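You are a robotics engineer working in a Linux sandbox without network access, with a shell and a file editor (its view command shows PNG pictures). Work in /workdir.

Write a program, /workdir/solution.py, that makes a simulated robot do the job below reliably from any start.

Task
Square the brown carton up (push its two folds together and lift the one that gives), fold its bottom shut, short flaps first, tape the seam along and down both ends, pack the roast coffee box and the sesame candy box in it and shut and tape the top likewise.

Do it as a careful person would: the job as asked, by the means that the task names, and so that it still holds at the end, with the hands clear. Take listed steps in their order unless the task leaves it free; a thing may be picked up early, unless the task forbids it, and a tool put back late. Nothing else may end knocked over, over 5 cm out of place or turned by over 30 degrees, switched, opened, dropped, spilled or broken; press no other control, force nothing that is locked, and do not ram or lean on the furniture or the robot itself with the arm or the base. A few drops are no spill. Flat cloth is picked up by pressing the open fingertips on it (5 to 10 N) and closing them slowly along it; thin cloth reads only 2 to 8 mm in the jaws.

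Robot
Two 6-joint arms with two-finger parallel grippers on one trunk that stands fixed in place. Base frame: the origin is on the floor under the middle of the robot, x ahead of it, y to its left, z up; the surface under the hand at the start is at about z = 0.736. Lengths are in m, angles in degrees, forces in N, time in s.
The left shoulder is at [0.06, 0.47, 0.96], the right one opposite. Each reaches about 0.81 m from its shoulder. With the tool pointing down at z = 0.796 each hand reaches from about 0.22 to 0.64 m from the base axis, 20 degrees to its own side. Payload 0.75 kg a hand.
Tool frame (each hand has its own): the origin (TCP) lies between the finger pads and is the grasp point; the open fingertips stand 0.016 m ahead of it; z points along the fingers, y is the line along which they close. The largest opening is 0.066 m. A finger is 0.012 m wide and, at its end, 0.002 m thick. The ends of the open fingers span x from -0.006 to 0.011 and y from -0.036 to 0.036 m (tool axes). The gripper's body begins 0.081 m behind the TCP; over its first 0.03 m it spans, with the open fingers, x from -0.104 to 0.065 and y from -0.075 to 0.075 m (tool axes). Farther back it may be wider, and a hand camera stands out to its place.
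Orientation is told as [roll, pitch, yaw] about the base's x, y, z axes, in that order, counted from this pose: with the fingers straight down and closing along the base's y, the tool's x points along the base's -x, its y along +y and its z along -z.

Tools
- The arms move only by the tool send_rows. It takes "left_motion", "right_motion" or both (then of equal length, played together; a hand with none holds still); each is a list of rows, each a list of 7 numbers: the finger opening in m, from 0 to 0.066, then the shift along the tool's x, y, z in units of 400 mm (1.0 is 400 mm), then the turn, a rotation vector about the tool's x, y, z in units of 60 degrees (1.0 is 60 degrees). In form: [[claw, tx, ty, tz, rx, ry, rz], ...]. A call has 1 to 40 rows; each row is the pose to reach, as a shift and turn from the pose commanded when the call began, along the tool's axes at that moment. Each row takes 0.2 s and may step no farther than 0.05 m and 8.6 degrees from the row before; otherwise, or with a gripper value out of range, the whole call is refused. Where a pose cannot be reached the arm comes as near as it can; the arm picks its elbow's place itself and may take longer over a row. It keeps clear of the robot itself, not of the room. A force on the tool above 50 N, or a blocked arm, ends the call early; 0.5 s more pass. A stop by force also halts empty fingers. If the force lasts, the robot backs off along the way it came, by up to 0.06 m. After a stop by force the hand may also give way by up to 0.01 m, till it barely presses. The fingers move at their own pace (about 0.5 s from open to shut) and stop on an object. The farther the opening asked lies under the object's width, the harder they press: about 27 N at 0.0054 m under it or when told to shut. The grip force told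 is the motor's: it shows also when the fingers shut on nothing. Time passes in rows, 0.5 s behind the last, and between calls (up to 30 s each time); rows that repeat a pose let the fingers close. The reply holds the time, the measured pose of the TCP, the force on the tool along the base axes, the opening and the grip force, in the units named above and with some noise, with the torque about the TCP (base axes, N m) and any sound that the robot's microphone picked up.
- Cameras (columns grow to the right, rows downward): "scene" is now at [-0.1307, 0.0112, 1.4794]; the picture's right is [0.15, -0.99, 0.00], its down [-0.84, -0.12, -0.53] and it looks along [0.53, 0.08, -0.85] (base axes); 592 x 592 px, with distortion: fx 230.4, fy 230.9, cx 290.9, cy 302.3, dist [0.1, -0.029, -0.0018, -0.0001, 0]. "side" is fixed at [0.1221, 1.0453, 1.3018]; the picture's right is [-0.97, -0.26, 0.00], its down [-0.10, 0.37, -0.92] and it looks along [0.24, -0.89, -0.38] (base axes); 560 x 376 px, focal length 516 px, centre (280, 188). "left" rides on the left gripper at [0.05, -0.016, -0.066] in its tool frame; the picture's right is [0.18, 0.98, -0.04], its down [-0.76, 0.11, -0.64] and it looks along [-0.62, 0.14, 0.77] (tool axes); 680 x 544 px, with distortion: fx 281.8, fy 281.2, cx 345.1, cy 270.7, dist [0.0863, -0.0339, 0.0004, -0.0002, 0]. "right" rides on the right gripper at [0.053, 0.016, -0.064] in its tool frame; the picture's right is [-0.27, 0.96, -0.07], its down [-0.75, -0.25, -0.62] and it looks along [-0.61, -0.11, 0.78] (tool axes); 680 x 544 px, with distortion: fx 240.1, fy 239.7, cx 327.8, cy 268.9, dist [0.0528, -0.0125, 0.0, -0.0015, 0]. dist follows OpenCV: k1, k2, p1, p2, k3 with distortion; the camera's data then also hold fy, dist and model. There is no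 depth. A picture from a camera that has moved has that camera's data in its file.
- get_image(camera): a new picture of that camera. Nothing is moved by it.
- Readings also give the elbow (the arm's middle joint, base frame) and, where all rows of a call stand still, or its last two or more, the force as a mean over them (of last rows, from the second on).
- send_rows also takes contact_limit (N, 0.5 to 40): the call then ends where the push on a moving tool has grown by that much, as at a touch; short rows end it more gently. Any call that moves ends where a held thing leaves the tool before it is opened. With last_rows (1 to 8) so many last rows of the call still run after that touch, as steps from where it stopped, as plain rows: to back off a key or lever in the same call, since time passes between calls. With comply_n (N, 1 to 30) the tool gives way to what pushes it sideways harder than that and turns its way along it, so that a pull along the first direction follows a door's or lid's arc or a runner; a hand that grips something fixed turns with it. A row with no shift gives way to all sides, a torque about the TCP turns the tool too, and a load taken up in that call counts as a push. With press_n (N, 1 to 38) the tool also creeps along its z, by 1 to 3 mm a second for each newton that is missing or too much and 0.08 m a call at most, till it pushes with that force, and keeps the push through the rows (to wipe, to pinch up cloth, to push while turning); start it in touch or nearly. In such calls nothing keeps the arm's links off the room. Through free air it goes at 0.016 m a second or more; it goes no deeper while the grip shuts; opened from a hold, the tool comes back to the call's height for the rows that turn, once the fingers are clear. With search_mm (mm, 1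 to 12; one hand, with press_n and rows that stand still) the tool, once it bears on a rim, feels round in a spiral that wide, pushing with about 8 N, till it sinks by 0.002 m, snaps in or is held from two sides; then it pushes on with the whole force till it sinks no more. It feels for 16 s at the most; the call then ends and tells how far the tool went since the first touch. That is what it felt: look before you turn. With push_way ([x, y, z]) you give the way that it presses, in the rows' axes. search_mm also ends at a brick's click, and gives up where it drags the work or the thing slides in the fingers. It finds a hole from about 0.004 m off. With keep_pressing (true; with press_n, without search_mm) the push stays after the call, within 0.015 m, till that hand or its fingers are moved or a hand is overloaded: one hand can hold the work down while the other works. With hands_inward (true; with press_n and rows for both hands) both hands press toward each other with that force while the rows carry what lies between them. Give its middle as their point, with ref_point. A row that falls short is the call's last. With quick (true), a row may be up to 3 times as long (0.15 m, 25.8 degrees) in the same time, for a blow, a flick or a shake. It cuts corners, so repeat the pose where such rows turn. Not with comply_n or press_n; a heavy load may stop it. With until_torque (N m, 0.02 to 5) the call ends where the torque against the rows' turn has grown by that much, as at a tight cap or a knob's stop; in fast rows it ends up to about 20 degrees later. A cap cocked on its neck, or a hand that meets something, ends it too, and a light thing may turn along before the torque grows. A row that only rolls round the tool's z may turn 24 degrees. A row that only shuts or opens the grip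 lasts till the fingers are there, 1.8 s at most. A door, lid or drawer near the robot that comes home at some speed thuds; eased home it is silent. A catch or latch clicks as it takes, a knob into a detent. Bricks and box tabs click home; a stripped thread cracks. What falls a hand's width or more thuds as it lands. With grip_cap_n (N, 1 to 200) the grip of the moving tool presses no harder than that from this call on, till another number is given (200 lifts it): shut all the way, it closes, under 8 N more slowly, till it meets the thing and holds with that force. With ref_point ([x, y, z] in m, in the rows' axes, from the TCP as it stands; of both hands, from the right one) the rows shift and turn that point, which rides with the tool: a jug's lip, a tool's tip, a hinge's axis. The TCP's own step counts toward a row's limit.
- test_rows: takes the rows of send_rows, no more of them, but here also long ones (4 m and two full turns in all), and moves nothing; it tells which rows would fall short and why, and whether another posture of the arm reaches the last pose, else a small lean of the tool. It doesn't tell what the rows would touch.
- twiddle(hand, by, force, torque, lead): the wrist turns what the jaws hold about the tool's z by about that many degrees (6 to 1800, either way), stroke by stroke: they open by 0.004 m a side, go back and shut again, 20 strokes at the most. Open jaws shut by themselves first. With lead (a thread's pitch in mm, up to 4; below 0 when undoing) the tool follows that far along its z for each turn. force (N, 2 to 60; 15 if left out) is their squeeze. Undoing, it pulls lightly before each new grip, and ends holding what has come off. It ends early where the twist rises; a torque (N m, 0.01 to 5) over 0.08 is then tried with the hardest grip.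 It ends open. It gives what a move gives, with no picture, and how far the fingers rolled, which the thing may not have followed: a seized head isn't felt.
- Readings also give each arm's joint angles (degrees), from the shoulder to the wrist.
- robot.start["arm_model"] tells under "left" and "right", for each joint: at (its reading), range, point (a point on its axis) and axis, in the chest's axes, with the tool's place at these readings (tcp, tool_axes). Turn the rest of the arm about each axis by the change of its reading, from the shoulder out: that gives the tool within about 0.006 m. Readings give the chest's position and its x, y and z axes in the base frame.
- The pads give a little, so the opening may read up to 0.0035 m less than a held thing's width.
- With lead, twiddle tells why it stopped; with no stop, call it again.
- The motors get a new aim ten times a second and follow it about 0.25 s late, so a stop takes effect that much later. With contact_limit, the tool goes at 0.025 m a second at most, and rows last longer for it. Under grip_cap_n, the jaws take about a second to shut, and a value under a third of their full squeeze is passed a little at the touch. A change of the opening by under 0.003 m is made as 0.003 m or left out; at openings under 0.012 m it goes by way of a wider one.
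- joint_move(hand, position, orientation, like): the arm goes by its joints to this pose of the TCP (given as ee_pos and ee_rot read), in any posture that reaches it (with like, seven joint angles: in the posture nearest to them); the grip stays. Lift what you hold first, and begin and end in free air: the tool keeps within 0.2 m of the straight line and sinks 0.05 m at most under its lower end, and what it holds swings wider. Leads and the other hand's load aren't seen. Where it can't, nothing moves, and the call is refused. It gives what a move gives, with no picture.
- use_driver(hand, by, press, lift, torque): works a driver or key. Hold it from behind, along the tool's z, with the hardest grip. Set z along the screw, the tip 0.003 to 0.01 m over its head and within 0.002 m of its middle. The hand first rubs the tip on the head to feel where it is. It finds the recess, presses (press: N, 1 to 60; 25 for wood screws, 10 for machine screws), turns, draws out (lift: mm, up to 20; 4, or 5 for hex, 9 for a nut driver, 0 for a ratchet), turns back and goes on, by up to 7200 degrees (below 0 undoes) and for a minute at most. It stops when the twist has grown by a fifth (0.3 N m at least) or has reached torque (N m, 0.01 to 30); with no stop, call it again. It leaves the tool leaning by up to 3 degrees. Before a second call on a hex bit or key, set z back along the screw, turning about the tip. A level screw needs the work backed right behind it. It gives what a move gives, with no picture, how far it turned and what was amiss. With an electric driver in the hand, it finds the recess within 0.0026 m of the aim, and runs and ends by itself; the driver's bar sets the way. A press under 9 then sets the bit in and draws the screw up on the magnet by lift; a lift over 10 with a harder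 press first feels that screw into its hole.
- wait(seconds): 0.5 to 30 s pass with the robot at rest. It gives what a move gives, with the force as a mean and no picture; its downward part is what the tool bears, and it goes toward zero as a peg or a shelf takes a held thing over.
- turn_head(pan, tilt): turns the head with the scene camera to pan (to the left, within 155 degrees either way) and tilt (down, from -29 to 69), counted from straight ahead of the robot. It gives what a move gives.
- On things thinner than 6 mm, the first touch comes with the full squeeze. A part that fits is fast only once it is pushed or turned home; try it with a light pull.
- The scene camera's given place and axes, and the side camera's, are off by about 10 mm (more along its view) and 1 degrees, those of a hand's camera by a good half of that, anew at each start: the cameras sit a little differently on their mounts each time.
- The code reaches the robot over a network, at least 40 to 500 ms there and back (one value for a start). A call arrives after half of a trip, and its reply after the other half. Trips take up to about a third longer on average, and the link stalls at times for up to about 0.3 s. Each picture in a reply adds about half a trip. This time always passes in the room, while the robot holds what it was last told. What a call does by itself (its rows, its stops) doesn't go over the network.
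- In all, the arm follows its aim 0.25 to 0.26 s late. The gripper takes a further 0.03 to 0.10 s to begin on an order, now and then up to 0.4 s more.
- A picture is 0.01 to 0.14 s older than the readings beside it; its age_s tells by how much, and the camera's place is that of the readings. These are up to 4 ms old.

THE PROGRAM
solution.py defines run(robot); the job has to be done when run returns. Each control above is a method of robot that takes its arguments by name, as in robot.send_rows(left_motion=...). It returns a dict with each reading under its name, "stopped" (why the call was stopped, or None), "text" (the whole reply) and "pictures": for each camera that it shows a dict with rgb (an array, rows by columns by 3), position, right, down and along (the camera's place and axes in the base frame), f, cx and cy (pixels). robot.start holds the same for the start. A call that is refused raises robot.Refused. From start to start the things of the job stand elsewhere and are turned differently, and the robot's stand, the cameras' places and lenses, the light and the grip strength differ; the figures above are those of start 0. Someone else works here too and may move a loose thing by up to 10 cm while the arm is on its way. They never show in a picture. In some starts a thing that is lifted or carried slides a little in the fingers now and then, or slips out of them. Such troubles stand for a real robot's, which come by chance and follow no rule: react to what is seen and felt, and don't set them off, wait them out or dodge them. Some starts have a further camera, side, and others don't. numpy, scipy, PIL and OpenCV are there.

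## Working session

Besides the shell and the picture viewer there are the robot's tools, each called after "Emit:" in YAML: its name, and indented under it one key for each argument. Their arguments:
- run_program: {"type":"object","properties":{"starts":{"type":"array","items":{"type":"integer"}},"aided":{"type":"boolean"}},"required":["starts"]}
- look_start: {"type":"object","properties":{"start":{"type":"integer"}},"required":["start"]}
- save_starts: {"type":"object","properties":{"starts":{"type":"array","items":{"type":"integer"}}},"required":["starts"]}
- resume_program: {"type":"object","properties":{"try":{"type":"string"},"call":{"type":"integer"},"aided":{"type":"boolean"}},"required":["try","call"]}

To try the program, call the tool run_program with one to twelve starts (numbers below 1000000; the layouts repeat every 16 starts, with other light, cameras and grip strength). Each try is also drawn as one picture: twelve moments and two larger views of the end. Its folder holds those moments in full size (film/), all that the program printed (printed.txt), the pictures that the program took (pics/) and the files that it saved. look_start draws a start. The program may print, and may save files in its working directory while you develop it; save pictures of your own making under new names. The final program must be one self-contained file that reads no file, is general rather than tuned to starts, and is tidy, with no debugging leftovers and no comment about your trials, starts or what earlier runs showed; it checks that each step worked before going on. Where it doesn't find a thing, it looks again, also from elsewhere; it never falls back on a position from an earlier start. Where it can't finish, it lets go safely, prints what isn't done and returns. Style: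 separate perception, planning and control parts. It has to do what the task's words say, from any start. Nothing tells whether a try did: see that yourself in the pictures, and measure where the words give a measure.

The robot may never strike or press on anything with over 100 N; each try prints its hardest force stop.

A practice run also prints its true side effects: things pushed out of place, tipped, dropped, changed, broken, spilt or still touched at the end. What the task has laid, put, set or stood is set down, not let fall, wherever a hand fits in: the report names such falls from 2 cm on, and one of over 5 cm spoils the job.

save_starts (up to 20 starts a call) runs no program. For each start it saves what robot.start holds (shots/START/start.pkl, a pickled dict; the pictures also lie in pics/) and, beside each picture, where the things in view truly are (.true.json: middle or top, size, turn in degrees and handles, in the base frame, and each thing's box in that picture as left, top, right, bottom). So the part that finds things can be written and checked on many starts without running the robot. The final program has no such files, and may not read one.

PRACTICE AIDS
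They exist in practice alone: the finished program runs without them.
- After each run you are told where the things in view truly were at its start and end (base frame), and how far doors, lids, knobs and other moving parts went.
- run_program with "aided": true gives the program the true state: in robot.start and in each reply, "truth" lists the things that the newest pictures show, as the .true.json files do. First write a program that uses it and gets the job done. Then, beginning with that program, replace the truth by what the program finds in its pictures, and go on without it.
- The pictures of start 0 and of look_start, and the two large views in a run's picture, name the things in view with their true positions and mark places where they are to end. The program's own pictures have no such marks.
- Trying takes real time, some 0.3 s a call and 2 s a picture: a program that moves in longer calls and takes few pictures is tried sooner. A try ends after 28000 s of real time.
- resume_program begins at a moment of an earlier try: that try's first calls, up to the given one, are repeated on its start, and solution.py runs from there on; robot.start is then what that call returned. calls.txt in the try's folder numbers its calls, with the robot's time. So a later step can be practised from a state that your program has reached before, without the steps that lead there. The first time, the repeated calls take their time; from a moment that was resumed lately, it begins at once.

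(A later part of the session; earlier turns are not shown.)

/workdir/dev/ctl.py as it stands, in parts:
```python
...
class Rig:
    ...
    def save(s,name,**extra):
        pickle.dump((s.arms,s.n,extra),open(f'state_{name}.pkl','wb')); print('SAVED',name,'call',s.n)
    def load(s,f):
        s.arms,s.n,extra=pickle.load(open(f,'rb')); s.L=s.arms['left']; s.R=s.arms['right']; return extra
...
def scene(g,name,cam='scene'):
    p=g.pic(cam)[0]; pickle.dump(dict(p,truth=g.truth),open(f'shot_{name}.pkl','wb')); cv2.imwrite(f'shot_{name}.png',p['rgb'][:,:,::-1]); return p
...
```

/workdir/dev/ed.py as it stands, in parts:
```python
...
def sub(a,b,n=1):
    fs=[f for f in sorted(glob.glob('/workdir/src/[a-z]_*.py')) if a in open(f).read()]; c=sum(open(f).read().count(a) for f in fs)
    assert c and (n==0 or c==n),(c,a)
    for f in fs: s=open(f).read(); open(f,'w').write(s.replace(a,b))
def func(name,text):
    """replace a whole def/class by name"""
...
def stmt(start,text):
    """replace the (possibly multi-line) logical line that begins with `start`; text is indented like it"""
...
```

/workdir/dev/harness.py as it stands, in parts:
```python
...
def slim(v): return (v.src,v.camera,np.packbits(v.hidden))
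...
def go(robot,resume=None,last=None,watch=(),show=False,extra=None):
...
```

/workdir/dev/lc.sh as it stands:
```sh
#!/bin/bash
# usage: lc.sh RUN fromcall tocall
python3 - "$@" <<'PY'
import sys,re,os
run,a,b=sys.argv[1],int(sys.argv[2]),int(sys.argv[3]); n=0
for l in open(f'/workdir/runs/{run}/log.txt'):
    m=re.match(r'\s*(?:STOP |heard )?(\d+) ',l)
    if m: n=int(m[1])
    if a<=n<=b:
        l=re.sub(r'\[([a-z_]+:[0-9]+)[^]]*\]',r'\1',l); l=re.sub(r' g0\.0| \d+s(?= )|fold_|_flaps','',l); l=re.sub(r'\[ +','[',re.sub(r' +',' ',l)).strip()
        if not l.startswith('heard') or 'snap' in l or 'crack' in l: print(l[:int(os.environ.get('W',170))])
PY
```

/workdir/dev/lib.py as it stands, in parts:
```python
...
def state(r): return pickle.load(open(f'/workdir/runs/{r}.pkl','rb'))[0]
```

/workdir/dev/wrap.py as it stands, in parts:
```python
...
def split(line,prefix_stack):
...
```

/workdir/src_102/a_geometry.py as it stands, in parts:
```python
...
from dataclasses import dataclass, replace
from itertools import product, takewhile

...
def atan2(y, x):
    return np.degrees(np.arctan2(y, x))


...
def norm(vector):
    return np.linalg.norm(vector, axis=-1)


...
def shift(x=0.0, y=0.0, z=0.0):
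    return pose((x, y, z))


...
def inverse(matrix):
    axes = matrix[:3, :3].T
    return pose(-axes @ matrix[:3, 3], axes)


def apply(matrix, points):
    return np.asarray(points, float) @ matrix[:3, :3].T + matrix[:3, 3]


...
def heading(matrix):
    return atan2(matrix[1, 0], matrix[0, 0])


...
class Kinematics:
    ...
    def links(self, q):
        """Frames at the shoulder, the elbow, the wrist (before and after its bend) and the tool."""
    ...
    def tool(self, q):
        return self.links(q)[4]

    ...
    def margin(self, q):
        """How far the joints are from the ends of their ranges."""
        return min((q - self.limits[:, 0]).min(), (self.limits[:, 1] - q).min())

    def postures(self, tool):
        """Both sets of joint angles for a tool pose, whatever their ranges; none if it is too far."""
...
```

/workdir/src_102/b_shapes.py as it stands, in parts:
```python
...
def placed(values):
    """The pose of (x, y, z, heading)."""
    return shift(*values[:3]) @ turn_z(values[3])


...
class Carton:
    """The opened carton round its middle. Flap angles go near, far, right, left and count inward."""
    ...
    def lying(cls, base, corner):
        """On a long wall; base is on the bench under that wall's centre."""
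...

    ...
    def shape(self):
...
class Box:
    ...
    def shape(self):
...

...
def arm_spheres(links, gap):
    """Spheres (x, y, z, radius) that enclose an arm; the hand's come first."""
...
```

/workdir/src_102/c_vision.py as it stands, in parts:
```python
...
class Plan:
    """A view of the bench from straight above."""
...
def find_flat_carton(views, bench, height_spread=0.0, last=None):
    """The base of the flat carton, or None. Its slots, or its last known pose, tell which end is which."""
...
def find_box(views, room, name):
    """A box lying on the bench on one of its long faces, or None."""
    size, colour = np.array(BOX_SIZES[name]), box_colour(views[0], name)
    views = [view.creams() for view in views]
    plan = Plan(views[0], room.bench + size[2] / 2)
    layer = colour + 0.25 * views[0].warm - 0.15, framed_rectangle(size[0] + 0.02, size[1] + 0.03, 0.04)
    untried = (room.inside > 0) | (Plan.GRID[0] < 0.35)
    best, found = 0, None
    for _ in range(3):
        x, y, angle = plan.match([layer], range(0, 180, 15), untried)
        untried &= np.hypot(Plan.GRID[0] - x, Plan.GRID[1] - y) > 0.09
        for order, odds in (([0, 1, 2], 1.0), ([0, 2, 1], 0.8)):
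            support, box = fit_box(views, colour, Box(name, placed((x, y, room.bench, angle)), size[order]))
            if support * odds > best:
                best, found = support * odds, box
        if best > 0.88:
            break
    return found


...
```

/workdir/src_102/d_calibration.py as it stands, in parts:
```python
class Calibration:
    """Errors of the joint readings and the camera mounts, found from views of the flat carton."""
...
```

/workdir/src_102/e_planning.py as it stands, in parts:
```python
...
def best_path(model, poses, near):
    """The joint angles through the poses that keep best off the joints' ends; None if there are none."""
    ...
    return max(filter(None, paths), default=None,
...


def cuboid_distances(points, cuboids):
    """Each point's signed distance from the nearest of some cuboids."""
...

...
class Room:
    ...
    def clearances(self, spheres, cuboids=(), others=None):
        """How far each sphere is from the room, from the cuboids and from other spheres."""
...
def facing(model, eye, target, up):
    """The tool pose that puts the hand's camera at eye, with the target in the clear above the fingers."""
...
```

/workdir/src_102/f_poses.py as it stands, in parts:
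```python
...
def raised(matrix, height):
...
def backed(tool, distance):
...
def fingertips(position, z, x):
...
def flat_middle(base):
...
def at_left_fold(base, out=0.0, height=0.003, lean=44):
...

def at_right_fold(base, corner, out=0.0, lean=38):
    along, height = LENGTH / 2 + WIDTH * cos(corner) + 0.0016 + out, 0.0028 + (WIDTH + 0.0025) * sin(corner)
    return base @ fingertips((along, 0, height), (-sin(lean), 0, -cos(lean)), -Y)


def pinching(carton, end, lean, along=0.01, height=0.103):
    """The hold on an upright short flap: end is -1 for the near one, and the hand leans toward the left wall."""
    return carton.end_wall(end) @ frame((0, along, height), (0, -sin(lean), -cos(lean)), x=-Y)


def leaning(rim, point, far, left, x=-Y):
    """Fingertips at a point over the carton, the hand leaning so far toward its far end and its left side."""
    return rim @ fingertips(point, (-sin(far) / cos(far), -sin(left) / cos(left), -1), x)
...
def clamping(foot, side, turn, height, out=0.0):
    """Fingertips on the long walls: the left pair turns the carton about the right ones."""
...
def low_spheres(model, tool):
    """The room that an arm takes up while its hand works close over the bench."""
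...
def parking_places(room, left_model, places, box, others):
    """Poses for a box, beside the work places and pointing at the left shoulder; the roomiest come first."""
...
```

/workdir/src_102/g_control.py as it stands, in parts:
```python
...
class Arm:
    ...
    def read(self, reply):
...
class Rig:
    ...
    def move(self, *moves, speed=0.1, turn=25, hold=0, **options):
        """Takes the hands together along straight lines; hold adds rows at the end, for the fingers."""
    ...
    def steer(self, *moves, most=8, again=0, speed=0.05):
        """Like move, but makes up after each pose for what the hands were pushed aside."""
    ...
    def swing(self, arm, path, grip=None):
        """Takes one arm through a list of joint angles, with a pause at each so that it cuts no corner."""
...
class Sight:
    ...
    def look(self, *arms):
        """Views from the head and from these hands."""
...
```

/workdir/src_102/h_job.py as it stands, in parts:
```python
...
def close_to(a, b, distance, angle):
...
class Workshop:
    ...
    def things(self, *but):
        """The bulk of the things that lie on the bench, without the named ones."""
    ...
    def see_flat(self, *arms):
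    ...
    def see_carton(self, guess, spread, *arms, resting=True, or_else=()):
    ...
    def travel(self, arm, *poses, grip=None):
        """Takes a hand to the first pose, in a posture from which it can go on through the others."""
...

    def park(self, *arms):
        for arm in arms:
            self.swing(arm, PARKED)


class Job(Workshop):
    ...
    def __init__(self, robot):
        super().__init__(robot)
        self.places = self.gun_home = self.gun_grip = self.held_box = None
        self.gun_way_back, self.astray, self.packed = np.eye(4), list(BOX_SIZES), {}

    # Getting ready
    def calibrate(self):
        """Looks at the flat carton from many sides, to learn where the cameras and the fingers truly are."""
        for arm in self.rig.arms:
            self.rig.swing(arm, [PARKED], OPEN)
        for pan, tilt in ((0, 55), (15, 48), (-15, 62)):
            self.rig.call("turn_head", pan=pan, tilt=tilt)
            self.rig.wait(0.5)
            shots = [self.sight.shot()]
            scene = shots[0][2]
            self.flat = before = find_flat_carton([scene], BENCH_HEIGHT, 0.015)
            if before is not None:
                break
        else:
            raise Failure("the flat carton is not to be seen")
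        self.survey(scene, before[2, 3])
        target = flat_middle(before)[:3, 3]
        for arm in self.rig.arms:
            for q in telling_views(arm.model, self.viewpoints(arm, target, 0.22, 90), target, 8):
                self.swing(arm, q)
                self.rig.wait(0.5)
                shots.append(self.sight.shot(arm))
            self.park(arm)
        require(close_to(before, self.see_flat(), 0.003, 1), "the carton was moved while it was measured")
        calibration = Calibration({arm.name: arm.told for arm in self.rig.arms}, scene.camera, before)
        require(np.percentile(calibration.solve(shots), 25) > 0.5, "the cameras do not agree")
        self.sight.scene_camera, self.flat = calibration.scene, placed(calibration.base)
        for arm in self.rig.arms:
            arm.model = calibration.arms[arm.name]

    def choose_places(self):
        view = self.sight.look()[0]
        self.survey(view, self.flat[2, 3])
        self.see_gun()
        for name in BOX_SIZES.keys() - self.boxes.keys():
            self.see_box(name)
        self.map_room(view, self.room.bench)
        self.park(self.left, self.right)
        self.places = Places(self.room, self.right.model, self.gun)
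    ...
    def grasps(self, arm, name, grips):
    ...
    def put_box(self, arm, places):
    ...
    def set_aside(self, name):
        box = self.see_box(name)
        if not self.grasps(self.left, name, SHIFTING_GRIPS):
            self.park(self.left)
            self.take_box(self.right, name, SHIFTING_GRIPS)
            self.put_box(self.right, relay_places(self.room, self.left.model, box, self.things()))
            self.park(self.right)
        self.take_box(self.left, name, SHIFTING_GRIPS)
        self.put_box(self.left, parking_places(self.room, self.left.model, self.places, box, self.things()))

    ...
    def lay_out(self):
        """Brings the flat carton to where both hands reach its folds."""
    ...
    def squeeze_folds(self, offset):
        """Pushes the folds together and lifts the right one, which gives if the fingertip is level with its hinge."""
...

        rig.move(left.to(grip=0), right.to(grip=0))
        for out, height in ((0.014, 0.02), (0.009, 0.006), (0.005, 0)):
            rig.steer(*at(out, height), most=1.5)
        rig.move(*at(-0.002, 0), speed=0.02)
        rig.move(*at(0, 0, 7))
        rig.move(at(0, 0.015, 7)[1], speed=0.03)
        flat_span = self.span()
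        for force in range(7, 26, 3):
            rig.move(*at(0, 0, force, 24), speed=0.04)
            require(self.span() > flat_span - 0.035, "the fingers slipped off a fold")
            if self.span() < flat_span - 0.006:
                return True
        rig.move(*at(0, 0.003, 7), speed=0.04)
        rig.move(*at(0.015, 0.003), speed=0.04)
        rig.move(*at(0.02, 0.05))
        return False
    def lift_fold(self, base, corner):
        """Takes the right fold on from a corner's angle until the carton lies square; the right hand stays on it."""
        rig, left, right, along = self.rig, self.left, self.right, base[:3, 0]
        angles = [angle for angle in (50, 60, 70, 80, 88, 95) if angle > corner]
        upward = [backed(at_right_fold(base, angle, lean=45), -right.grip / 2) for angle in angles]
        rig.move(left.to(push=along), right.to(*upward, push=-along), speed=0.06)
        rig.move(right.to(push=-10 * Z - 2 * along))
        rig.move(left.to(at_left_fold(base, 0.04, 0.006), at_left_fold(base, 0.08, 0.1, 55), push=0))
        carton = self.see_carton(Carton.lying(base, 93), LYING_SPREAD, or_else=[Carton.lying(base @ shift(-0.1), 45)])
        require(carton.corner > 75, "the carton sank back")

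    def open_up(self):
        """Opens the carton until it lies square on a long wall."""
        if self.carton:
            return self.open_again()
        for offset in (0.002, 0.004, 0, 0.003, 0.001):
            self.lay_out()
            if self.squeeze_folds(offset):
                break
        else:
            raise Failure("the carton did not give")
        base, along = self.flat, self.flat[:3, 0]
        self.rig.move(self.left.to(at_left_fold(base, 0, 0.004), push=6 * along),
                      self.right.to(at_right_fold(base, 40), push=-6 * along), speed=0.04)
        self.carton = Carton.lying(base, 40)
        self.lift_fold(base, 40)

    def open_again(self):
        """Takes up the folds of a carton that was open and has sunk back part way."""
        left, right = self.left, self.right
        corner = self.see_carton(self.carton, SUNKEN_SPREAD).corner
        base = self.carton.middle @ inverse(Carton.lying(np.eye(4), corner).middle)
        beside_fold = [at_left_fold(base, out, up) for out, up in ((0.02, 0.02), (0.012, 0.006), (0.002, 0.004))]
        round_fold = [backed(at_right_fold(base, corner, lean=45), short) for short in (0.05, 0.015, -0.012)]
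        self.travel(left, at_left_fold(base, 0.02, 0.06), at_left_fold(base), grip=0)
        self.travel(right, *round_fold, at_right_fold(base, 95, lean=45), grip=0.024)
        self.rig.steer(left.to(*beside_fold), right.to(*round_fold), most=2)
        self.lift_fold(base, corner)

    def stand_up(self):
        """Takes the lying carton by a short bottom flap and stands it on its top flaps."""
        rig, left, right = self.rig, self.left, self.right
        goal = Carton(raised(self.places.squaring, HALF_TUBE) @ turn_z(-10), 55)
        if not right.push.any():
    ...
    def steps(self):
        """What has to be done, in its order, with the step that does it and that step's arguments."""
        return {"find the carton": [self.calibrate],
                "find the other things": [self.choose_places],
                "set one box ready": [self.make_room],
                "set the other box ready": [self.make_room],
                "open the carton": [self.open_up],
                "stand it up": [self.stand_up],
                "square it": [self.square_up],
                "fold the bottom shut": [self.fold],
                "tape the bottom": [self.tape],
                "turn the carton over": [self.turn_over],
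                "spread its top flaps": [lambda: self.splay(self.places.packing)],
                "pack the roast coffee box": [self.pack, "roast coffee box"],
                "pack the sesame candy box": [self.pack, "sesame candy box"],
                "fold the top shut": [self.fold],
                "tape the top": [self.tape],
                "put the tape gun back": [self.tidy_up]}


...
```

```bash
cd /workdir && python3 - <<'E'
import glob,re
for f in sorted(glob.glob('runs/09[24]_*/log.txt')+glob.glob('runs/102_*/log.txt')):
    L=open(f).read().split('\n'); 
    sq=[(re.search(r'\[(squeeze_folds|open_up|lift_fold):(\d+)',l),l) for l in L if 'lag' in l]
    sq=[(m[1]+m[2],l) for m,l in sq if m]
    if not sq: continue
    # runs of identical line ids
    import itertools
    g=[(k,[l for _,l in v]) for k,v in itertools.groupby(sq,key=lambda p:p[0])]
    out=[]
    for i,(k,v) in enumerate(g):
        if i and k.startswith('squeeze') and '] r [' in g[i-1][1][0] and '|' not in g[i-1][1][0]: out.append(4+3*len(v))
    hold=[v[0] for k,v in g if not k.startswith('squeeze') and '] r [' in v[0] and '|' not in v[0]]
    touch=[re.search(r'lag(\[.*?\]) F(\[.*?\])',v[-1]).groups() for k,v in g if k.startswith('squeeze') and len(v)==3][:1]
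    print(f[5:16],out,[re.sub(' +',' ',re.search(r'lag.*F\[.*?\]',h)[0]) for h in hold],touch)
E
python3 - <<'E'
from PIL import Image
W=Image.new('RGB',(1560,460))
import glob
for i,f in enumerate(sorted(glob.glob('/workdir/runs/102_start76/v2[4-7]*_carton.png'))[::2][:3]): W.paste(Image.open(f),(520*i,0)); print(f)
W.save('/tmp/m.png')
E
```

```text
092_start44 [16] ['lag[ 1 -2 -1] F[ 4 2 10]'] [('[ 1 -1 -1]', '[-4  4  4]')]
092_start49 [10] ['lag[ 0 -1 0] F[ 1 -2 7]'] [('[0 0 0]', '[-6  4  3]')]
092_start50 [10] ['lag[-1 0 -1] F[ 3 -2 8]'] [('[1 0 0]', '[-5  4  6]')]
092_start51 [7] ['lag[-1 0 -1] F[ 3 -2 9]'] [('[0 0 0]', '[-4  3  4]')]
092_start53 [7] ['lag[ 0 -1 0] F[1 0 8]'] [('[0 0 0]', '[-3  2  3]')]
092_start54 [10] ['lag[-2 -1 -2] F[3 0 8]'] [('[-1 -1 -2]', '[-3  3  5]')]
092_start55 [10] ['lag[0 1 0] F[-1 -3 8]'] [('[-1  0  0]', '[-3  2  3]')]
092_start56 [7] ['lag[-3 2 -1] F[ 2 -4 10]'] [('[-1 -1  0]', '[-5  4  6]')]
092_start58 [10] ['lag[-2 0 -1] F[2 0 9]'] [('[0 2 0]', '[-3  2  3]')]
094_start48 [10] ['lag[-2 0 0] F[ 2 -1 8]'] [('[0 0 0]', '[-4  2  3]')]
094_start58 [7] ['lag[-2 -2 -2] F[3 0 9]'] [('[-1  0  0]', '[-4  4  4]')]
094_start59 [7] ['lag[-2 0 0] F[ 2 -1 8]'] [('[-1  0  0]', '[-4  2  3]')]
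094_start60 [10] ['lag[-1 -1 -1] F[4 1 9]'] [('[-1  1  0]', '[-3  2  3]')]
094_start61 [10] ['lag[-1 0 -1] F[3 0 7]'] [('[-1  0  0]', '[-3  2  3]')]
094_start62 [7] ['lag[0 0 0] F[ 1 -1 8]'] [('[-1  0  0]', '[-4  2  4]')]
094_start63 [7] ['lag[-1 -1 0] F[4 1 8]'] [('[-2  0  0]', '[-4  3  3]')]
094_start67 [7] ['lag[-2 1 -2] F[2 1 9]'] [('[-1  0  0]', '[-4  2  2]')]
094_start72 [10] ['lag[-3 0 0] F[ 2 -1 9]'] [('[-2  0  0]', '[-4  2  3]')]
094_start73 [7] ['lag[-1 1 0] F[ 2 -1 8]'] [('[-1 -1 -1]', '[-6  6  7]')]
102_start74 [10] ['lag[-2 -1 0] F[2 1 6]'] [('[-1  1  0]', '[-5  2  2]')]
102_start75 [7] ['lag[-1 0 0] F[ 2 -1 8]'] [('[ 0 -1  1]', '[-4  2  4]')]
102_start76 [22, 7] ['lag[-2 7 6] F[ 0 -5 4]', 'lag[6 1 8] F[1 0 1]', 'lag[ -7 -3 -20] F[ 3 -1 19]'] [('[-1 -2 -1]', '[-5  4  7]')]
102_start77 [10] ['lag[-2 0 -1] F[4 0 8]'] [('[ 1  1 -1]', '[-4  2  2]')]
102_start78 [7] ['lag[-2 1 -1] F[3 0 7]'] [('[-1  0  0]', '[-4  2  2]')]
102_start79 [7] ['lag[-1 1 -1] F[ 3 -2 8]'] [('[0 0 0]', '[-3  2  4]')]
102_start80 [7] ['lag[ 0 -1 0] F[3 0 7]'] [('[-1  0 -1]', '[-5  2  3]')]
102_start81 [13] ['lag[0 1 0] F[ 1 -1 7]'] [('[0 1 1]', '[-4  2  3]')]
102_start83 [7] ['lag[-3 0 -1] F[7 2 8]'] [('[0 0 0]', '[-4  2  2]')]
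102_start84 [10] ['lag[-4 2 -3] F[ 0 -4 9]'] [('[-1  1 -2]', '[-4  2  4]')]
102_start85 [7] ['lag[-3 1 -1] F[4 0 8]'] [('[0 0 0]', '[-4  2  3]')]
/workdir/runs/102_start76/v243_carton.png
/workdir/runs/102_start76/v261_carton.png
/workdir/runs/102_start76/v279_carton.png
```

View /tmp/m.png

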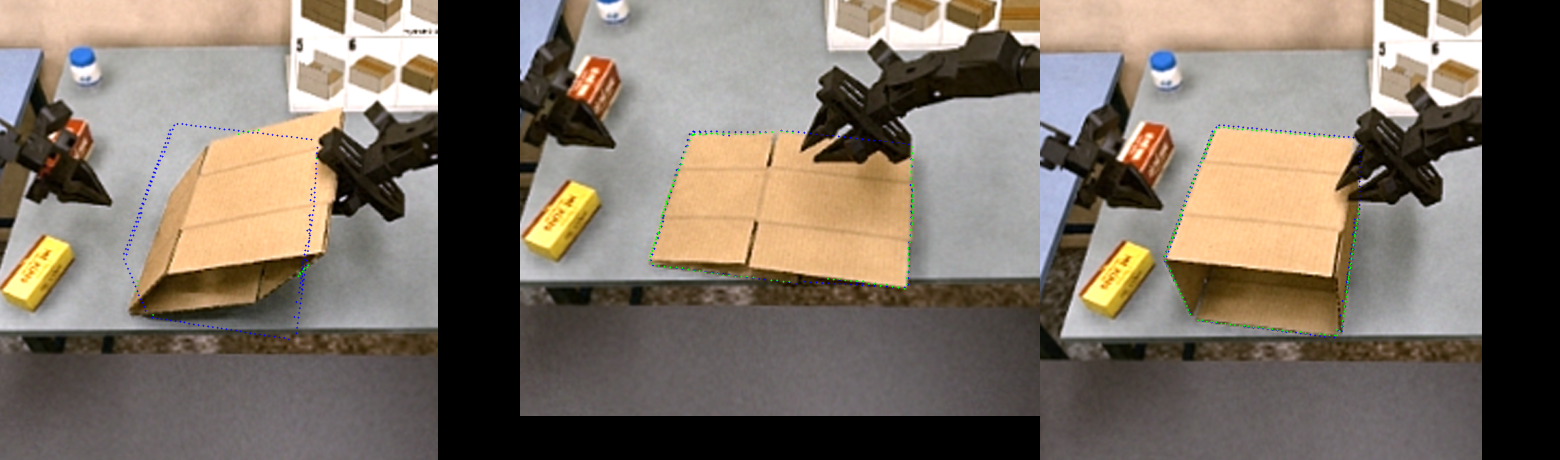

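```bash
cd /workdir && tail -8 dev/harness.py | cut -c1-220; grep "done room:" runs/094_start73/log.txt runs/102_start74/log.txt runs/092_start56/log.txt; cat > dev/x_recal.py <<'E'
from harness import *
def recal(J,*a):
    J.lay_out(); J.park(J.left,J.right); J.see_flat(); b1=J.flat
    qs={J.left:best_path(J.left.model,[at_left_fold(b1,.02,.06),at_left_fold(b1)],PARKED)[-1],J.right:best_path(J.right.model,[at_right_fold(b1,2),at_right_fold(b1,95,lean=45)],PARKED)[0]}
    def tips(): return [ (apply(inverse(J.flat)@a.model.tool(q),(0.0025,0,TIP))*1e3).round(1) for a,q in qs.items()]
    print('first',tips(),J.flat[:3,3])
    solve=Calibration.solve
    def s2(C,shots): pickle.dump((C.told,C.told_scene,C.guess,[(n,q,slim(v)) for n,q,v in shots],{a.name:q for a,q in qs.items()}),open('shots2.pkl','wb')); r=solve(C,shots); print(r.round(2)); return r
    Calibration.solve=s2
    J.sight.scene_camera=None; J.calibrate(); print('second',tips(),J.flat[:3,3])
E
cat > solution.py <<'E'
import sys; sys.path.insert(0,'/workdir/dev')
from x_recal import *
def run(robot): go(robot,resume={76:'102_start76',73:'094_start73',74:'102_start74'}[K]+'/room',last='room',extra=recal)
E
```

```text
        except Exception as e:
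            log('FAIL',n,repr(e),G['n'],traceback.format_exc() if not isinstance(e,Failure) else [f.lineno for f in traceback.extract_tb(e.__traceback__) if '_job' in f.filename],show=True); return
        if G['A'] is None: align(J.flat)
        J.rig.wait(0.5); J.rig.robot=None; pickle.dump((J,{k:G[k] for k in('n','A','t')},n),open(f'{n}.pkl','wb')); J.rig.robot=P
        log(f"done {n}: call {G['n']} t={G['t']:.0f}"); pass
        if n==last: break
    print('reached',n if 'n' in locals() else '',G['n'],G['t'])
    if extra: extra(J)
runs/094_start73/log.txt:done room: call 123 t=214
runs/102_start74/log.txt:done room: call 107 t=208
runs/092_start56/log.txt:done room: call 123 t=189
```

Emit:
resume_program:
  try: "102_start76"
  call: 107
  aided: true

```text
start 76: the program ran to its end; ended at 392 s after 126 calls; force stops 0; side effects: none; picture: runs/103_start76/film.png
truly, at the start (base frame, m): roast coffee box middle [0.406, 0.014, 0.776], turned 104.0 degrees; brown carton inside top [0.577, -0.158, 0.824], turned 177.0 degrees; sesame candy box middle [0.517, 0.035, 0.766], turned 172.0 degrees; brown carton right wall middle [0.39, -0.194, 0.75], turned to 2.0 degrees (shut 90.0, open 0.0); brown carton back wall middle [0.425, -0.196, 0.756], turned to 178.0 degrees (shut 90.0, open 0.0); brown carton right bottom flap middle [0.394, -0.109, 0.75], turned to -0.0 degrees (shut 90.0, open 0.0); brown carton right top flap middle [0.386, -0.279, 0.75], turned to -0.0 degrees (shut 90.0, open 0.0); brown carton back bottom flap middle [0.429, -0.107, 0.756], turned to 0.0 degrees (shut 90.0, open 0.0); brown carton back top flap middle [0.421, -0.285, 0.756], turned to 0.0 degrees (shut 90.0, open 0.0); brown carton front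 bottom flap middle [0.579, -0.114, 0.747], turned to 0.0 degrees (shut 90.0, open 0.0); brown carton front top flap middle [0.571, -0.291, 0.747], turned to 0.0 degrees (shut 90.0, open 0.0)
truly, at the end (base frame, m): roast coffee box middle [0.601, 0.352, 0.776], turned 169.0 degrees; brown carton inside top [0.344, 0.043, 0.824], turned -101.0 degrees; sesame candy box middle [0.347, 0.344, 0.766], turned 157.0 degrees; red tape gun middle [0.458, -0.61, 0.774], turned -33.0 degrees; yellow lantern pane middle [0.485, 0.833, 0.806], turned -89.0 degrees
truly, parts that move: brown carton right wall turns from 90 (shut) to 0 (open) degrees: 2 at the start, 2 to 3.7 on the way, 2 at the end; brown carton back wall turns from 90 (shut) to 0 (open) degrees: 178 at the start, 176.3 to 178 on the way, 178 at the end; brown carton right bottom flap turns from 90 (shut) to 0 (open) degrees: -0 at the start, -0.1 to 0.3 on the way, 0.3 at the end; brown carton right top flap turns from 90 (shut) to 0 (open) degrees: -0 at the start, -0 to 0.3 on the way, -0 at the end; brown carton back bottom flap turns from 90 (shut) to 0 (open) degrees: 0 at the start, -0.7 to 0.5 on the way, -0.1 at the end; brown carton back top flap turns from 90 (shut) to 0 (open) degrees: 0 at the start, -0.4 to 0.4 on the way, 0.3 at the end; brown carton front bottom flap turns from 90 (shut) to 0 (open) degrees: 0 at the start, 0 to 0.3 on the way, 0.3 at the end; brown carton front top flap turns from 90 (shut) to 0 (open) degrees: 0 at the start, 0 to 0.5 on the way, 0.4 at the end
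resumed dq [np.float64(0.0), np.float64(0.0)]
reached  107 182.4
first [array([-111.6,    0. ,    3. ]), array([261.5,  -0. ,   8.1])] [0.397 0.04  0.739]
[0.97 0.87 0.92 0.84 0.92 0.81 0.71 0.93 0.92 0.95 0.96 0.91 0.81 0.88 0.84 0.95 0.78]
second [array([-111.8,    5.7,    0.9]), array([260.2,   1.7,   5.8])] [0.392 0.04  0.744]
```

```bash
cd /workdir && W=170 dev/lc.sh 102_start82 60 100 | grep -v "^[0-9]* release"; cat dev/lib.py | cut -c1-200; cd dev; python3 - <<'E'
from lib import *
J=pickle.load(open('../runs/102_start82/room1.pkl','rb'))[0]
n='roast coffee box'; b=J.boxes[n]; g=J.grasps(J.left,n,SHIFTING_GRIPS)
for m,bb,gr in g[:5]: print(round(m,1),heading(bb.base),gr[:3,3],gr[:3,2])
P=parking_places(J.room,J.left.model,J.places,b,J.things(n)); print(len(P),[p[:2,3] for p in P[:10]])
P=parking_places(J.room,J.left.model,J.places,b,J.things(n,'sesame candy box')); print(len(P),[p[:2,3].round(2).tolist() for p in P[:60]])
im=np.dstack([(J.room.clear<0)*255,(J.room.inside>0)*150,(J.room.inside>0)*0]).astype(np.uint8)[::-1,::-1]
from PIL import Image
import glob
W=Image.new('RGB',(1530,600)); W.paste(Image.fromarray(im).resize((930,480),0),(0,0)); f=sorted(glob.glob('../runs/102_start82/pics/*scene.png'))[2]; W.paste(Image.open(f).resize((600,600)),(930,0)); W.save('/tmp/m.png')
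E
```

```text
64 see_gun choose_places:188 [0.518 -0.472 0.731] 14 err [-1 1 0] handle [-1 1 0] sup [0.92, 0.92] 0.4s
65 swing:132 l [363 550 1120] lag[0 3 2] F[4 0 3] g65.9
66 swing:132 r [365 -548 1122] lag[0 -1 -1] F[5 0 3] g65.9
done places: call 67 t=101
== room1
69 see_box set_aside:259 sesame [0.391 0.056 0.731] 151 err [4 -1 -2] -0.1 size [-5 -3 -2] sup [1.0, 1.0] 0.2s
70 swing:132 l [368 66 862] lag[1 2 -2] F[-2 4 1] g65.9
73 see_box take_box:218 sesame [0.389 0.055 0.731] 151 err [2 -1 0] -0.2 size [1 2 1] sup [0.99, 0.38] 0.3s
74 take_box:226 l [379 60 809] lag[1 0 -4] F[-4 5 2] g65.9
75 take_box:227 l [387 55 779] lag[0 2 -1] F[-3 5 2] g65.9
76 take_box:227 l [389 54 766] lag[1 1 1] F[-3 4 1] g65.9
77 take_box:228 l [390 54 766] lag[-1 2 1] F[-4 4 2] g53.6
78 take_box:232 l [390 53 794] lag[-1 3 -2] F[1 -2 -5] g53.6
79 take_box:232 l [390 54 809] lag[-1 2 -2] F[0 -1 -6] g53.6
80 swing:132 l [467 407 805] lag[3 -2 2] F[-1 -1 1] g53.6
81 put_box:253 l [466 407 778] lag[4 -2 1] F[0 -1 0] g53.6
82 put_box:253 l [465 407 766] lag[5 -2 0] F[-8 1 9] g53.8
86 put_box:256 l [473 407 825] lag[-3 -2 1] F[-1 0 -3] g65.5
done room1: call 87 t=129
== room
89 see_box set_aside:259 roast [0.638 0.127 0.731] 114 err [4 -3 -2] -0.2 size [-6 -3 -4] sup [1.0, 1.0] 0.2s
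90 swing:132 l [618 170 873] lag[0 2 -3] F[-8 4 0] g65.5
93 see_box take_box:218 roast [0.637 0.126 0.731] 114 err [3 -3 0] -0.4 size [-1 1 0] sup [0.89, 0.86] 0.3s
94 take_box:226 l [629 145 825] lag[0 -1 -2] F[-10 5 1] g65.5
95 take_box:227 l [635 132 800] lag[0 -1 -1] F[-10 5 0] g65.5
96 take_box:227 l [637 128 788] lag[0 -2 0] F[-11 6 1] g65.5
97 take_box:228 l [637 125 788] lag[0 1 0] F[4 -2 2] g55.7
98 take_box:232 l [640 124 822] lag[-4 2 -9] F[9 -3 -4] g55.7
99 take_box:232 l [638 125 835] lag[-2 1 -7] F[1 -1 -5] g55.7
99 Trying again, because there is no room for the roast coffee box
100 clear_hand:860 l [639 125 840] lag[0 0 -5] F[14 -6 -3] g55.7
"""loads src/* into one namespace, with true file names in tracebacks"""
import glob as _g,pickle,json,sys,time
for _f in sorted(_g.glob('/workdir/src/[a-z]_*.py')): exec(compile(open(_f).read(),_f,'exec'))
np.set_printoptions(precision=3,suppress=True,linewidth=200)
def truth(k):
    return {t['name']:t for j in(k%16,k%16+16) for f in sorted(_g.glob(f'/workdir/shots/{j}/pics/*.true.json')) for t in json.load(open(f))['things']}
def start(k): return pickle.load(open(f'/workdir/shots/{k}/start.pkl','rb'))
def draw(view,shapes,zoom=3,pad=25,box=None):
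    im=cv2.resize((view.rgb[...,::-1]*170).clip(0,255).astype(np.uint8),None,fx=zoom,fy=zoom,interpolation=cv2.INTER_CUBIC); A=[]
    for solids in shapes:
        m,n=view.outline(solids); P=view.project(marked_points(solids,m)); A.append(P); e=view.edges(solids,2.5)
        for p in P: cv2.circle(im,tuple(((p+.5)*zoom).astype(int).tolist()),1,(255,0,0),-1)
        for p in e.pixels: cv2.circle(im,tuple(((p+.5)*zoom).astype(int).tolist()),1,(0,255,0),-1)
    A=np.vstack(A+[np.zeros((0,2))])
    if box is None and not len(A): return im
    x0,y0,x1,y1=(np.array(box if box is not None else np.r_[A.min(0)-pad,A.max(0)+pad]).clip(0)*zoom).astype(int); return im[y0:y1,x0:x1]
def sheet(T,cols,w,h,out='/tmp/m.png',names=None):
    R=[]
    for i,t in enumerate(T):
        s=min(w/t.shape[1],h/t.shape[0]); t=cv2.resize(t,(max(1,int(t.shape[1]*s)),max(1,int(t.shape[0]*s))),interpolation=cv2.INTER_AREA); t=np.pad(t,((0,h-t.shape[0]),(0,w-t.shape[1]),(0,0)))
        if names: cv2.putText(t,str(names[i]),(3,14),0,.5,(0,0,255))
        R.append(t)
    while len(R)%cols: R.append(R[0]*0)
    cv2.imwrite(out,np.vstack([np.hstack(R[i:i+cols]) for i in range(0,len(R),cols)]))
_fit=fit; LAST=[]
def fit(*a,**k):
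    r=_fit(*a,**k); LAST.append(r); return r
def old(run,name):
    p=pickle.load(open(f'/workdir/runs/{run:03d}_start1/shot_{name}.pkl','rb')); v=View(p,told_camera(p)); v.hide(np.zeros((0,4))); v.truth={t['name']:t for t in p['truth']}; return v

def dev_steps(J): return [(n,(lambda s=s:J.attempt(*s))) for n,s in zip('cal places room1 room open stand square fold tape turn splay coffee candy fold2 tape2 park'.split(),J.steps().values())]
def recs(r):
    f=open(f'/workdir/runs/{r}/rec.pkl','rb')
    while True:
        try: yield pickle.load(f)
        except EOFError: return
def state(r): return pickle.load(open(f'/workdir/runs/{r}.pkl','rb'))[0]
4.2 113.72804741198127 [0.    0.    0.053] [-0.5    0.    -0.866]
2.0 113.72804741198127 [0.    0.    0.053] [-0.707  0.    -0.707]
1.6 113.72804741198127 [0.025 0.    0.053] [-0.5    0.    -0.866]
0.4 113.72804741198127 [0.    0.    0.053] [-0.819  0.    -0.574]
-0.2 113.72804741198127 [-0.025  0.     0.053] [-0.707  0.    -0.707]
0 []
79 [[0.51, 0.4], [0.53, 0.4], [0.54, 0.4], [0.5, 0.4], [0.56, 0.4], [0.57, 0.4], [0.59, 0.39], [0.59, 0.4], [0.57, 0.39], [0.48, 0.4], [0.6, 0.4], [0.6, 0.39], [0.47, 0.4], [0.6, 0.38], [0.56, 0.39], [0.38, 0.4], [0.59, 0.38], [0.39, 0.4], [0.45, 0.4], [0.54, 0.39], [0.62, 0.4], [0.62, 0.39], [0.62, 0.38], [0.44, 0.4], [0.53, 0.39], [0.62, 0.36], [0.6, 0.36], [0.41, 0.4], [0.62, 0.34], [0.42, 0.4], [0.59, 0.42], [0.57, 0.42], [0.56, 0.42], [0.54, 0.42], [0.53, 0.42], [0.51, 0.42], [0.5, 0.42], [0.48, 0.42], [0.47, 0.42], [0.51, 0.39], [0.45, 0.42], [0.44, 0.42], [0.38, 0.39], [0.42, 0.42], [0.41, 0.42], [0.57, 0.38], [0.6, 0.42], [0.36, 0.39], [0.5, 0.39], [0.36, 0.38], [0.62, 0.33], [0.36, 0.4], [0.59, 0.36], [0.48, 0.39], [0.62, 0.42], [0.56, 0.38], [0.6, 0.34], [0.62, 0.32], [0.47, 0.39], [0.36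, 0.36]]
```

View /tmp/m.png

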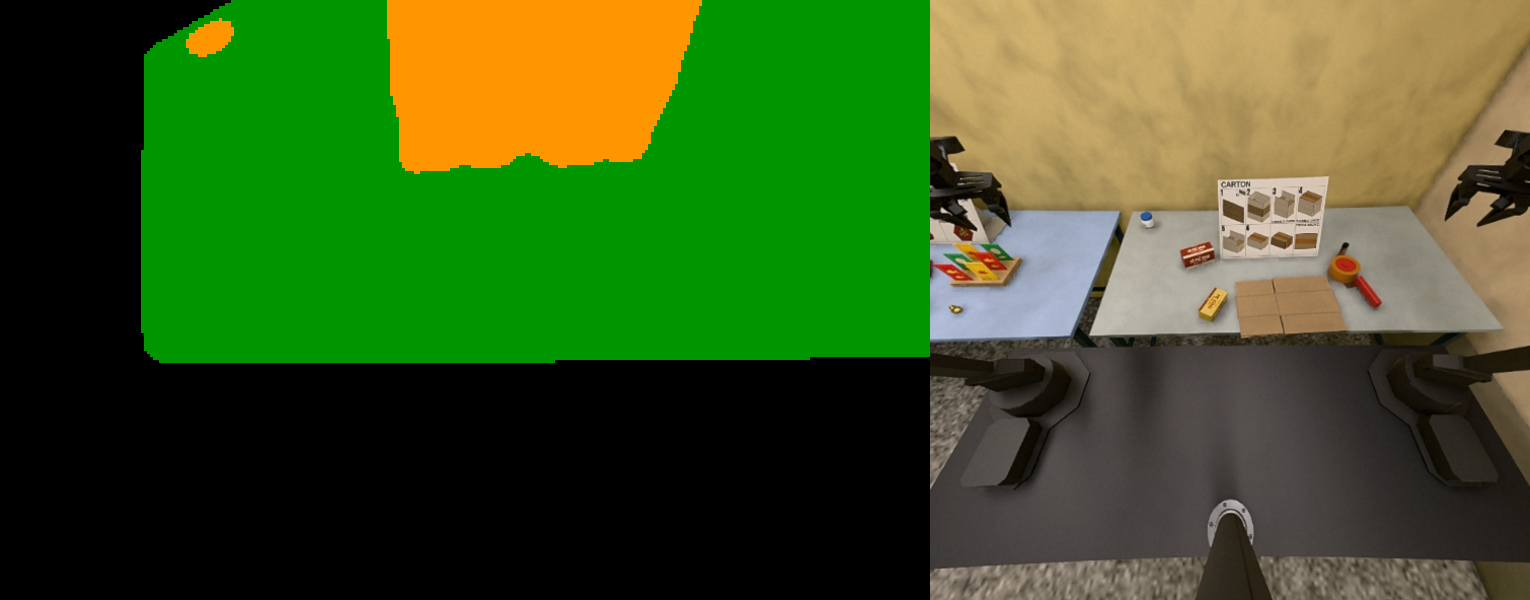

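```bash
cd /workdir/dev && python3 - <<'E'
from ed import *
# parking leaves room for the next box
func('parking_places','''
def parking_places(room, left_model, places, box, others, one_more=False):
    """Poses for a box, beside the work places and pointing at the left shoulder; the roomiest come first."""
    def roominess(base):
        solids = replace(box, base=base).shape()
        rim = apply(base, [(along, across, 0.02) for along in (-0.065, 0, 0.065) for across in (-0.03, 0.03)])
        gaps = [Plan.at(room.inside, rim).min() + 0.015, Plan.at(room.clear, rim).min() - 0.04,
                (cuboid_distances(busy[:, :3], solids) - busy[:, 3]).min(),
                cuboid_distances(rim, others).min() - 0.03, cuboid_distances(rim, carton).min() - 0.06]
        stretch = max(0, norm(base[:2, 3] - left_model.shoulder[:2]) - 0.54)
        return min(*gaps, 0.035) - 0.01 * base[0, 3] - 0.3 * stretch

    def left_over(base):
        apart = (np.abs(apply(inverse(base), bases[:, :3, 3]))[:, :2] - (0.155, 0.086)).max(axis=1)
        return np.minimum(scores, apart).max()

    low_hands = at_left_fold(places.opening, 0.03), clamping(places.turning, 1, 180, 0.08, 0.03)
    busy = np.vstack([low_spheres(left_model, tool) for tool in low_hands])
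    carton = Carton(raised(places.packing, HALF_SHUT), lower=90).shape()
    bases = np.array([placed((x, y, room.bench, atan2(left_model.shoulder[1] - y, left_model.shoulder[0] - x)))
                      for x, y in product(np.arange(0.29, 0.63, 0.015), np.arange(0.27, 0.56, 0.015))])
    scores = np.array([roominess(base) for base in bases])
    ranks = np.minimum(scores, [left_over(base) for base in bases]) + 0.1 * scores if one_more else scores
    return [bases[index] for index in np.argsort(-ranks) if scores[index] > -0.012]
''')
stmt('self.put_box(self.left, parking_places(','''one_more = any(other != name for other in self.astray)
self.put_box(self.left, parking_places(self.room, self.left.model, self.places, box, self.things(), one_more))''')

# measuring again at the work place
sub('''            self.rig.swing(arm, [PARKED], OPEN)
        for pan''','''            self.rig.swing(arm, [PARKED], OPEN)
        self.sight.scene_camera = None
        for pan''')
sub('find_flat_carton([scene], BENCH_HEIGHT, 0.015)','find_flat_carton([scene], BENCH_HEIGHT, 0.015, self.flat)')
sub('''            arm.model = calibration.arms[arm.name]
''','''            arm.model = calibration.arms[arm.name]
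        self.calibrated_at = flat_middle(self.flat)

    def calibrate_again(self):
        """A calibration holds best where it was made, so it is made anew if the carton has come far since."""
        self.park(self.left, self.right)
        if not close_to(flat_middle(self.places.opening), self.calibrated_at, 0.12, 45):
            self.calibrate()
        self.choose_places()
''')
sub('''        self.places = self.gun_home = self.gun_grip = self.held_box = None
        self.gun_way_back, self.astray, self.packed = np.eye(4), list(BOX_SIZES), {}
''','''        self.calibrated_at = self.places = self.gun_home = self.gun_grip = self.held_box = None
        self.gun_way_back, self.astray, self.packed = np.eye(4), list(BOX_SIZES), {}
        self.fold_heights = cycle((0.002, 0.004, 0, 0.003, 0.001, 0.005))
''')
sub('from itertools import product','from itertools import cycle, product')
sub('''                "open the carton": ''','''                "lay the carton out": [self.lay_out],
                "measure the work place": [self.calibrate_again],
                "open the carton": ''')
sub('''        for offset in (0.002, 0.004, 0, 0.003, 0.001):
            self.lay_out()
            if self.squeeze_folds(offset):''','''        for _ in range(3):
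            self.lay_out()
            if self.squeeze_folds(next(self.fold_heights)):''')
sub('range(7, 26, 3)','range(7, 20, 3)')

# open fingers astride the fold
func('at_right_fold','''
def at_right_fold(base, corner, out=0.0, lean=38):
    along, height = LENGTH / 2 + WIDTH * cos(corner) + 0.0016 + out, 0.0028 + (WIDTH + 0.0025) * sin(corner)
    return base @ fingertips((along, 0, height), (-sin(lean), 0, -cos(lean)), -Y)


def round_right_fold(base, corner, gap):
    """Fingers with this gap astride the right fold, the lower one's tip on the wall beneath it."""
    wall = np.clip(corner, 45, 90)
    offset = gap * sin(45) * np.array([0.5 + cos(wall), 0, sin(wall) - 0.5])
    return at_right_fold(base @ shift(*-offset), corner, lean=45)
''')
sub('''        angles = [angle for angle in (50, 60, 70, 80, 88, 95) if angle > corner]
        upward = [backed(at_right_fold(base, angle, lean=45), -right.grip / 2) for angle in angles]
''','''        upward = [round_right_fold(base, angle, right.grip) for angle in (50, 60, 70, 80, 88, 95) if angle > corner]
''')
func('open_again','''
    def open_again(self):
        """Takes up the folds of a carton that was open and has sunk back part way."""
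        rig, left, right, gap = self.rig, self.left, self.right, 0.022
        corner = self.see_carton(self.carton, SUNKEN_SPREAD).corner
        base = self.carton.middle @ inverse(Carton.lying(np.eye(4), corner).middle)
        along, hold = base[:3, 0], round_right_fold(base, max(corner, 6), gap)
        to_left = [at_left_fold(base, out, up) for out, up in ((0.02, 0.02), (0.012, 0.007), (0.002, 0.005))]
        to_right = [shift(*out * along + up * Z) @ hold for out, up in ((0.04, 0.03), (0.03, 0.002), (0, 0))]
        self.travel(left, at_left_fold(base, 0.02, 0.06), at_left_fold(base), grip=0)
        self.travel(right, *to_right, round_right_fold(base, 95, gap), grip=gap)
        rig.steer(left.to(*to_left), right.to(*to_right), most=2)
        for angle in np.arange(corner + 10, 50, 10):
            rig.move(left.to(push=5 * along), right.to(round_right_fold(base, angle, gap), push=-5 * along), speed=0.04)
        self.lift_fold(base, corner)
''')

# looking from a hand
sub('''    def park(self, *arms):
''','''    def peer(self, arm, eyes, target, up):
        """Takes a hand's camera, facing the target, to one after the other of the points that it can get to."""
        for eye in eyes:
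            tool = facing(arm.model, eye, target, up)
            if best_path(arm.model, [tool], arm.aim_q):
                self.travel(arm, tool, grip=OPEN)
                yield self.sight.look(arm)[1]

    def park(self, *arms):
''')
E
python3 - <<'E'
from lib import *
for r in ('102_start80/fold','102_start74/fold','102_start85/fold'):
  J=state(r); rim=J.carton.rim; m=J.right.model; print(r,m.offsets,rim[:3,3])
  for e in [(0.24,-0.12,0.1),(0.22,-0.14,0.1),(0.21,-0.16,0.08),(0.2,-0.12,0.12),(0.19,-0.17,0.06),(0.22,-0.06,0.14),(0.2,0,0.15)]:
    t=facing(m,apply(rim,e),apply(rim,(END,0,-.03)),-Z); print(e,[(q.round().astype(int).tolist(),round(m.margin(q)),round(J.room.clearances(arm_spheres(m.links(q),OPEN),J.things()).min()*1e3)) for q in m.postures(t)])
E
```

```text
102_start80/fold [-0.464  0.375 -0.037  1.275  0.665 -7.065] [ 0.4   -0.067  0.914]
(0.24, -0.12, 0.1) []
(0.22, -0.14, 0.1) [([17, 42, 46, 36, 90, -81], 28, 83), ([17, 42, 46, -144, -92, 99], 13, 83)]
(0.21, -0.16, 0.08) [([14, 35, 63, 42, 80, -85], 35, 74), ([14, 35, 63, -138, -82, 95], 23, 74)]
(0.2, -0.12, 0.12) [([22, 42, 40, 26, 92, -73], 28, 82), ([22, 42, 40, -154, -93, 107], 12, 82)]
(0.19, -0.17, 0.06) [([13, 30, 78, 49, 70, -89], 40, 57), ([13, 30, 78, -131, -72, 91], 33, 57)]
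(0.22, -0.06, 0.14) []
(0.2, 0, 0.15) []
102_start74/fold [-1.02   0.138 -0.326  3.341  1.171  0.84 ] [ 0.397 -0.065  0.92 ]
(0.24, -0.12, 0.1) [([19, 42, 44, 33, 93, -91], 28, 15), ([19, 42, 44, -147, -95, 89], 10, 15)]
(0.22, -0.14, 0.1) [([18, 33, 61, 33, 82, -88], 37, 21), ([18, 33, 61, -147, -84, 92], 21, 21)]
(0.21, -0.16, 0.08) [([16, 27, 75, 41, 73, -92], 43, 30), ([16, 27, 75, -139, -75, 88], 30, 30)]
(0.2, -0.12, 0.12) [([24, 34, 55, 24, 83, -78], 36, 25), ([24, 34, 55, -156, -86, 102], 19, 25)]
(0.19, -0.17, 0.06) [([15, 23, 87, 48, 63, -95], 47, 34), ([15, 23, 87, -132, -66, 85], 39, 34)]
(0.22, -0.06, 0.14) []
(0.2, 0, 0.15) []
102_start85/fold [-0.04   0.081 -0.082 -0.353  0.811 -0.695] [ 0.388 -0.057  0.923]
(0.24, -0.12, 0.1) [([18, 46, 38, 37, 96, -88], 24, 88), ([18, 46, 38, -143, -98, 92], 7, 88)]
(0.22, -0.14, 0.1) [([18, 35, 58, 37, 84, -86], 35, 81), ([18, 35, 58, -143, -86, 94], 19, 81)]
(0.21, -0.16, 0.08) [([15, 29, 72, 44, 75, -90], 41, 71), ([15, 29, 72, -136, -76, 90], 29, 71)]
(0.2, -0.12, 0.12) [([23, 36, 51, 28, 86, -76], 34, 78), ([23, 36, 51, -152, -88, 104], 17, 78)]
(0.19, -0.17, 0.06) [([14, 24, 85, 51, 65, -94], 46, 54), ([14, 24, 85, -129, -67, 86], 38, 54)]
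(0.22, -0.06, 0.14) []
(0.2, 0, 0.15) []
```

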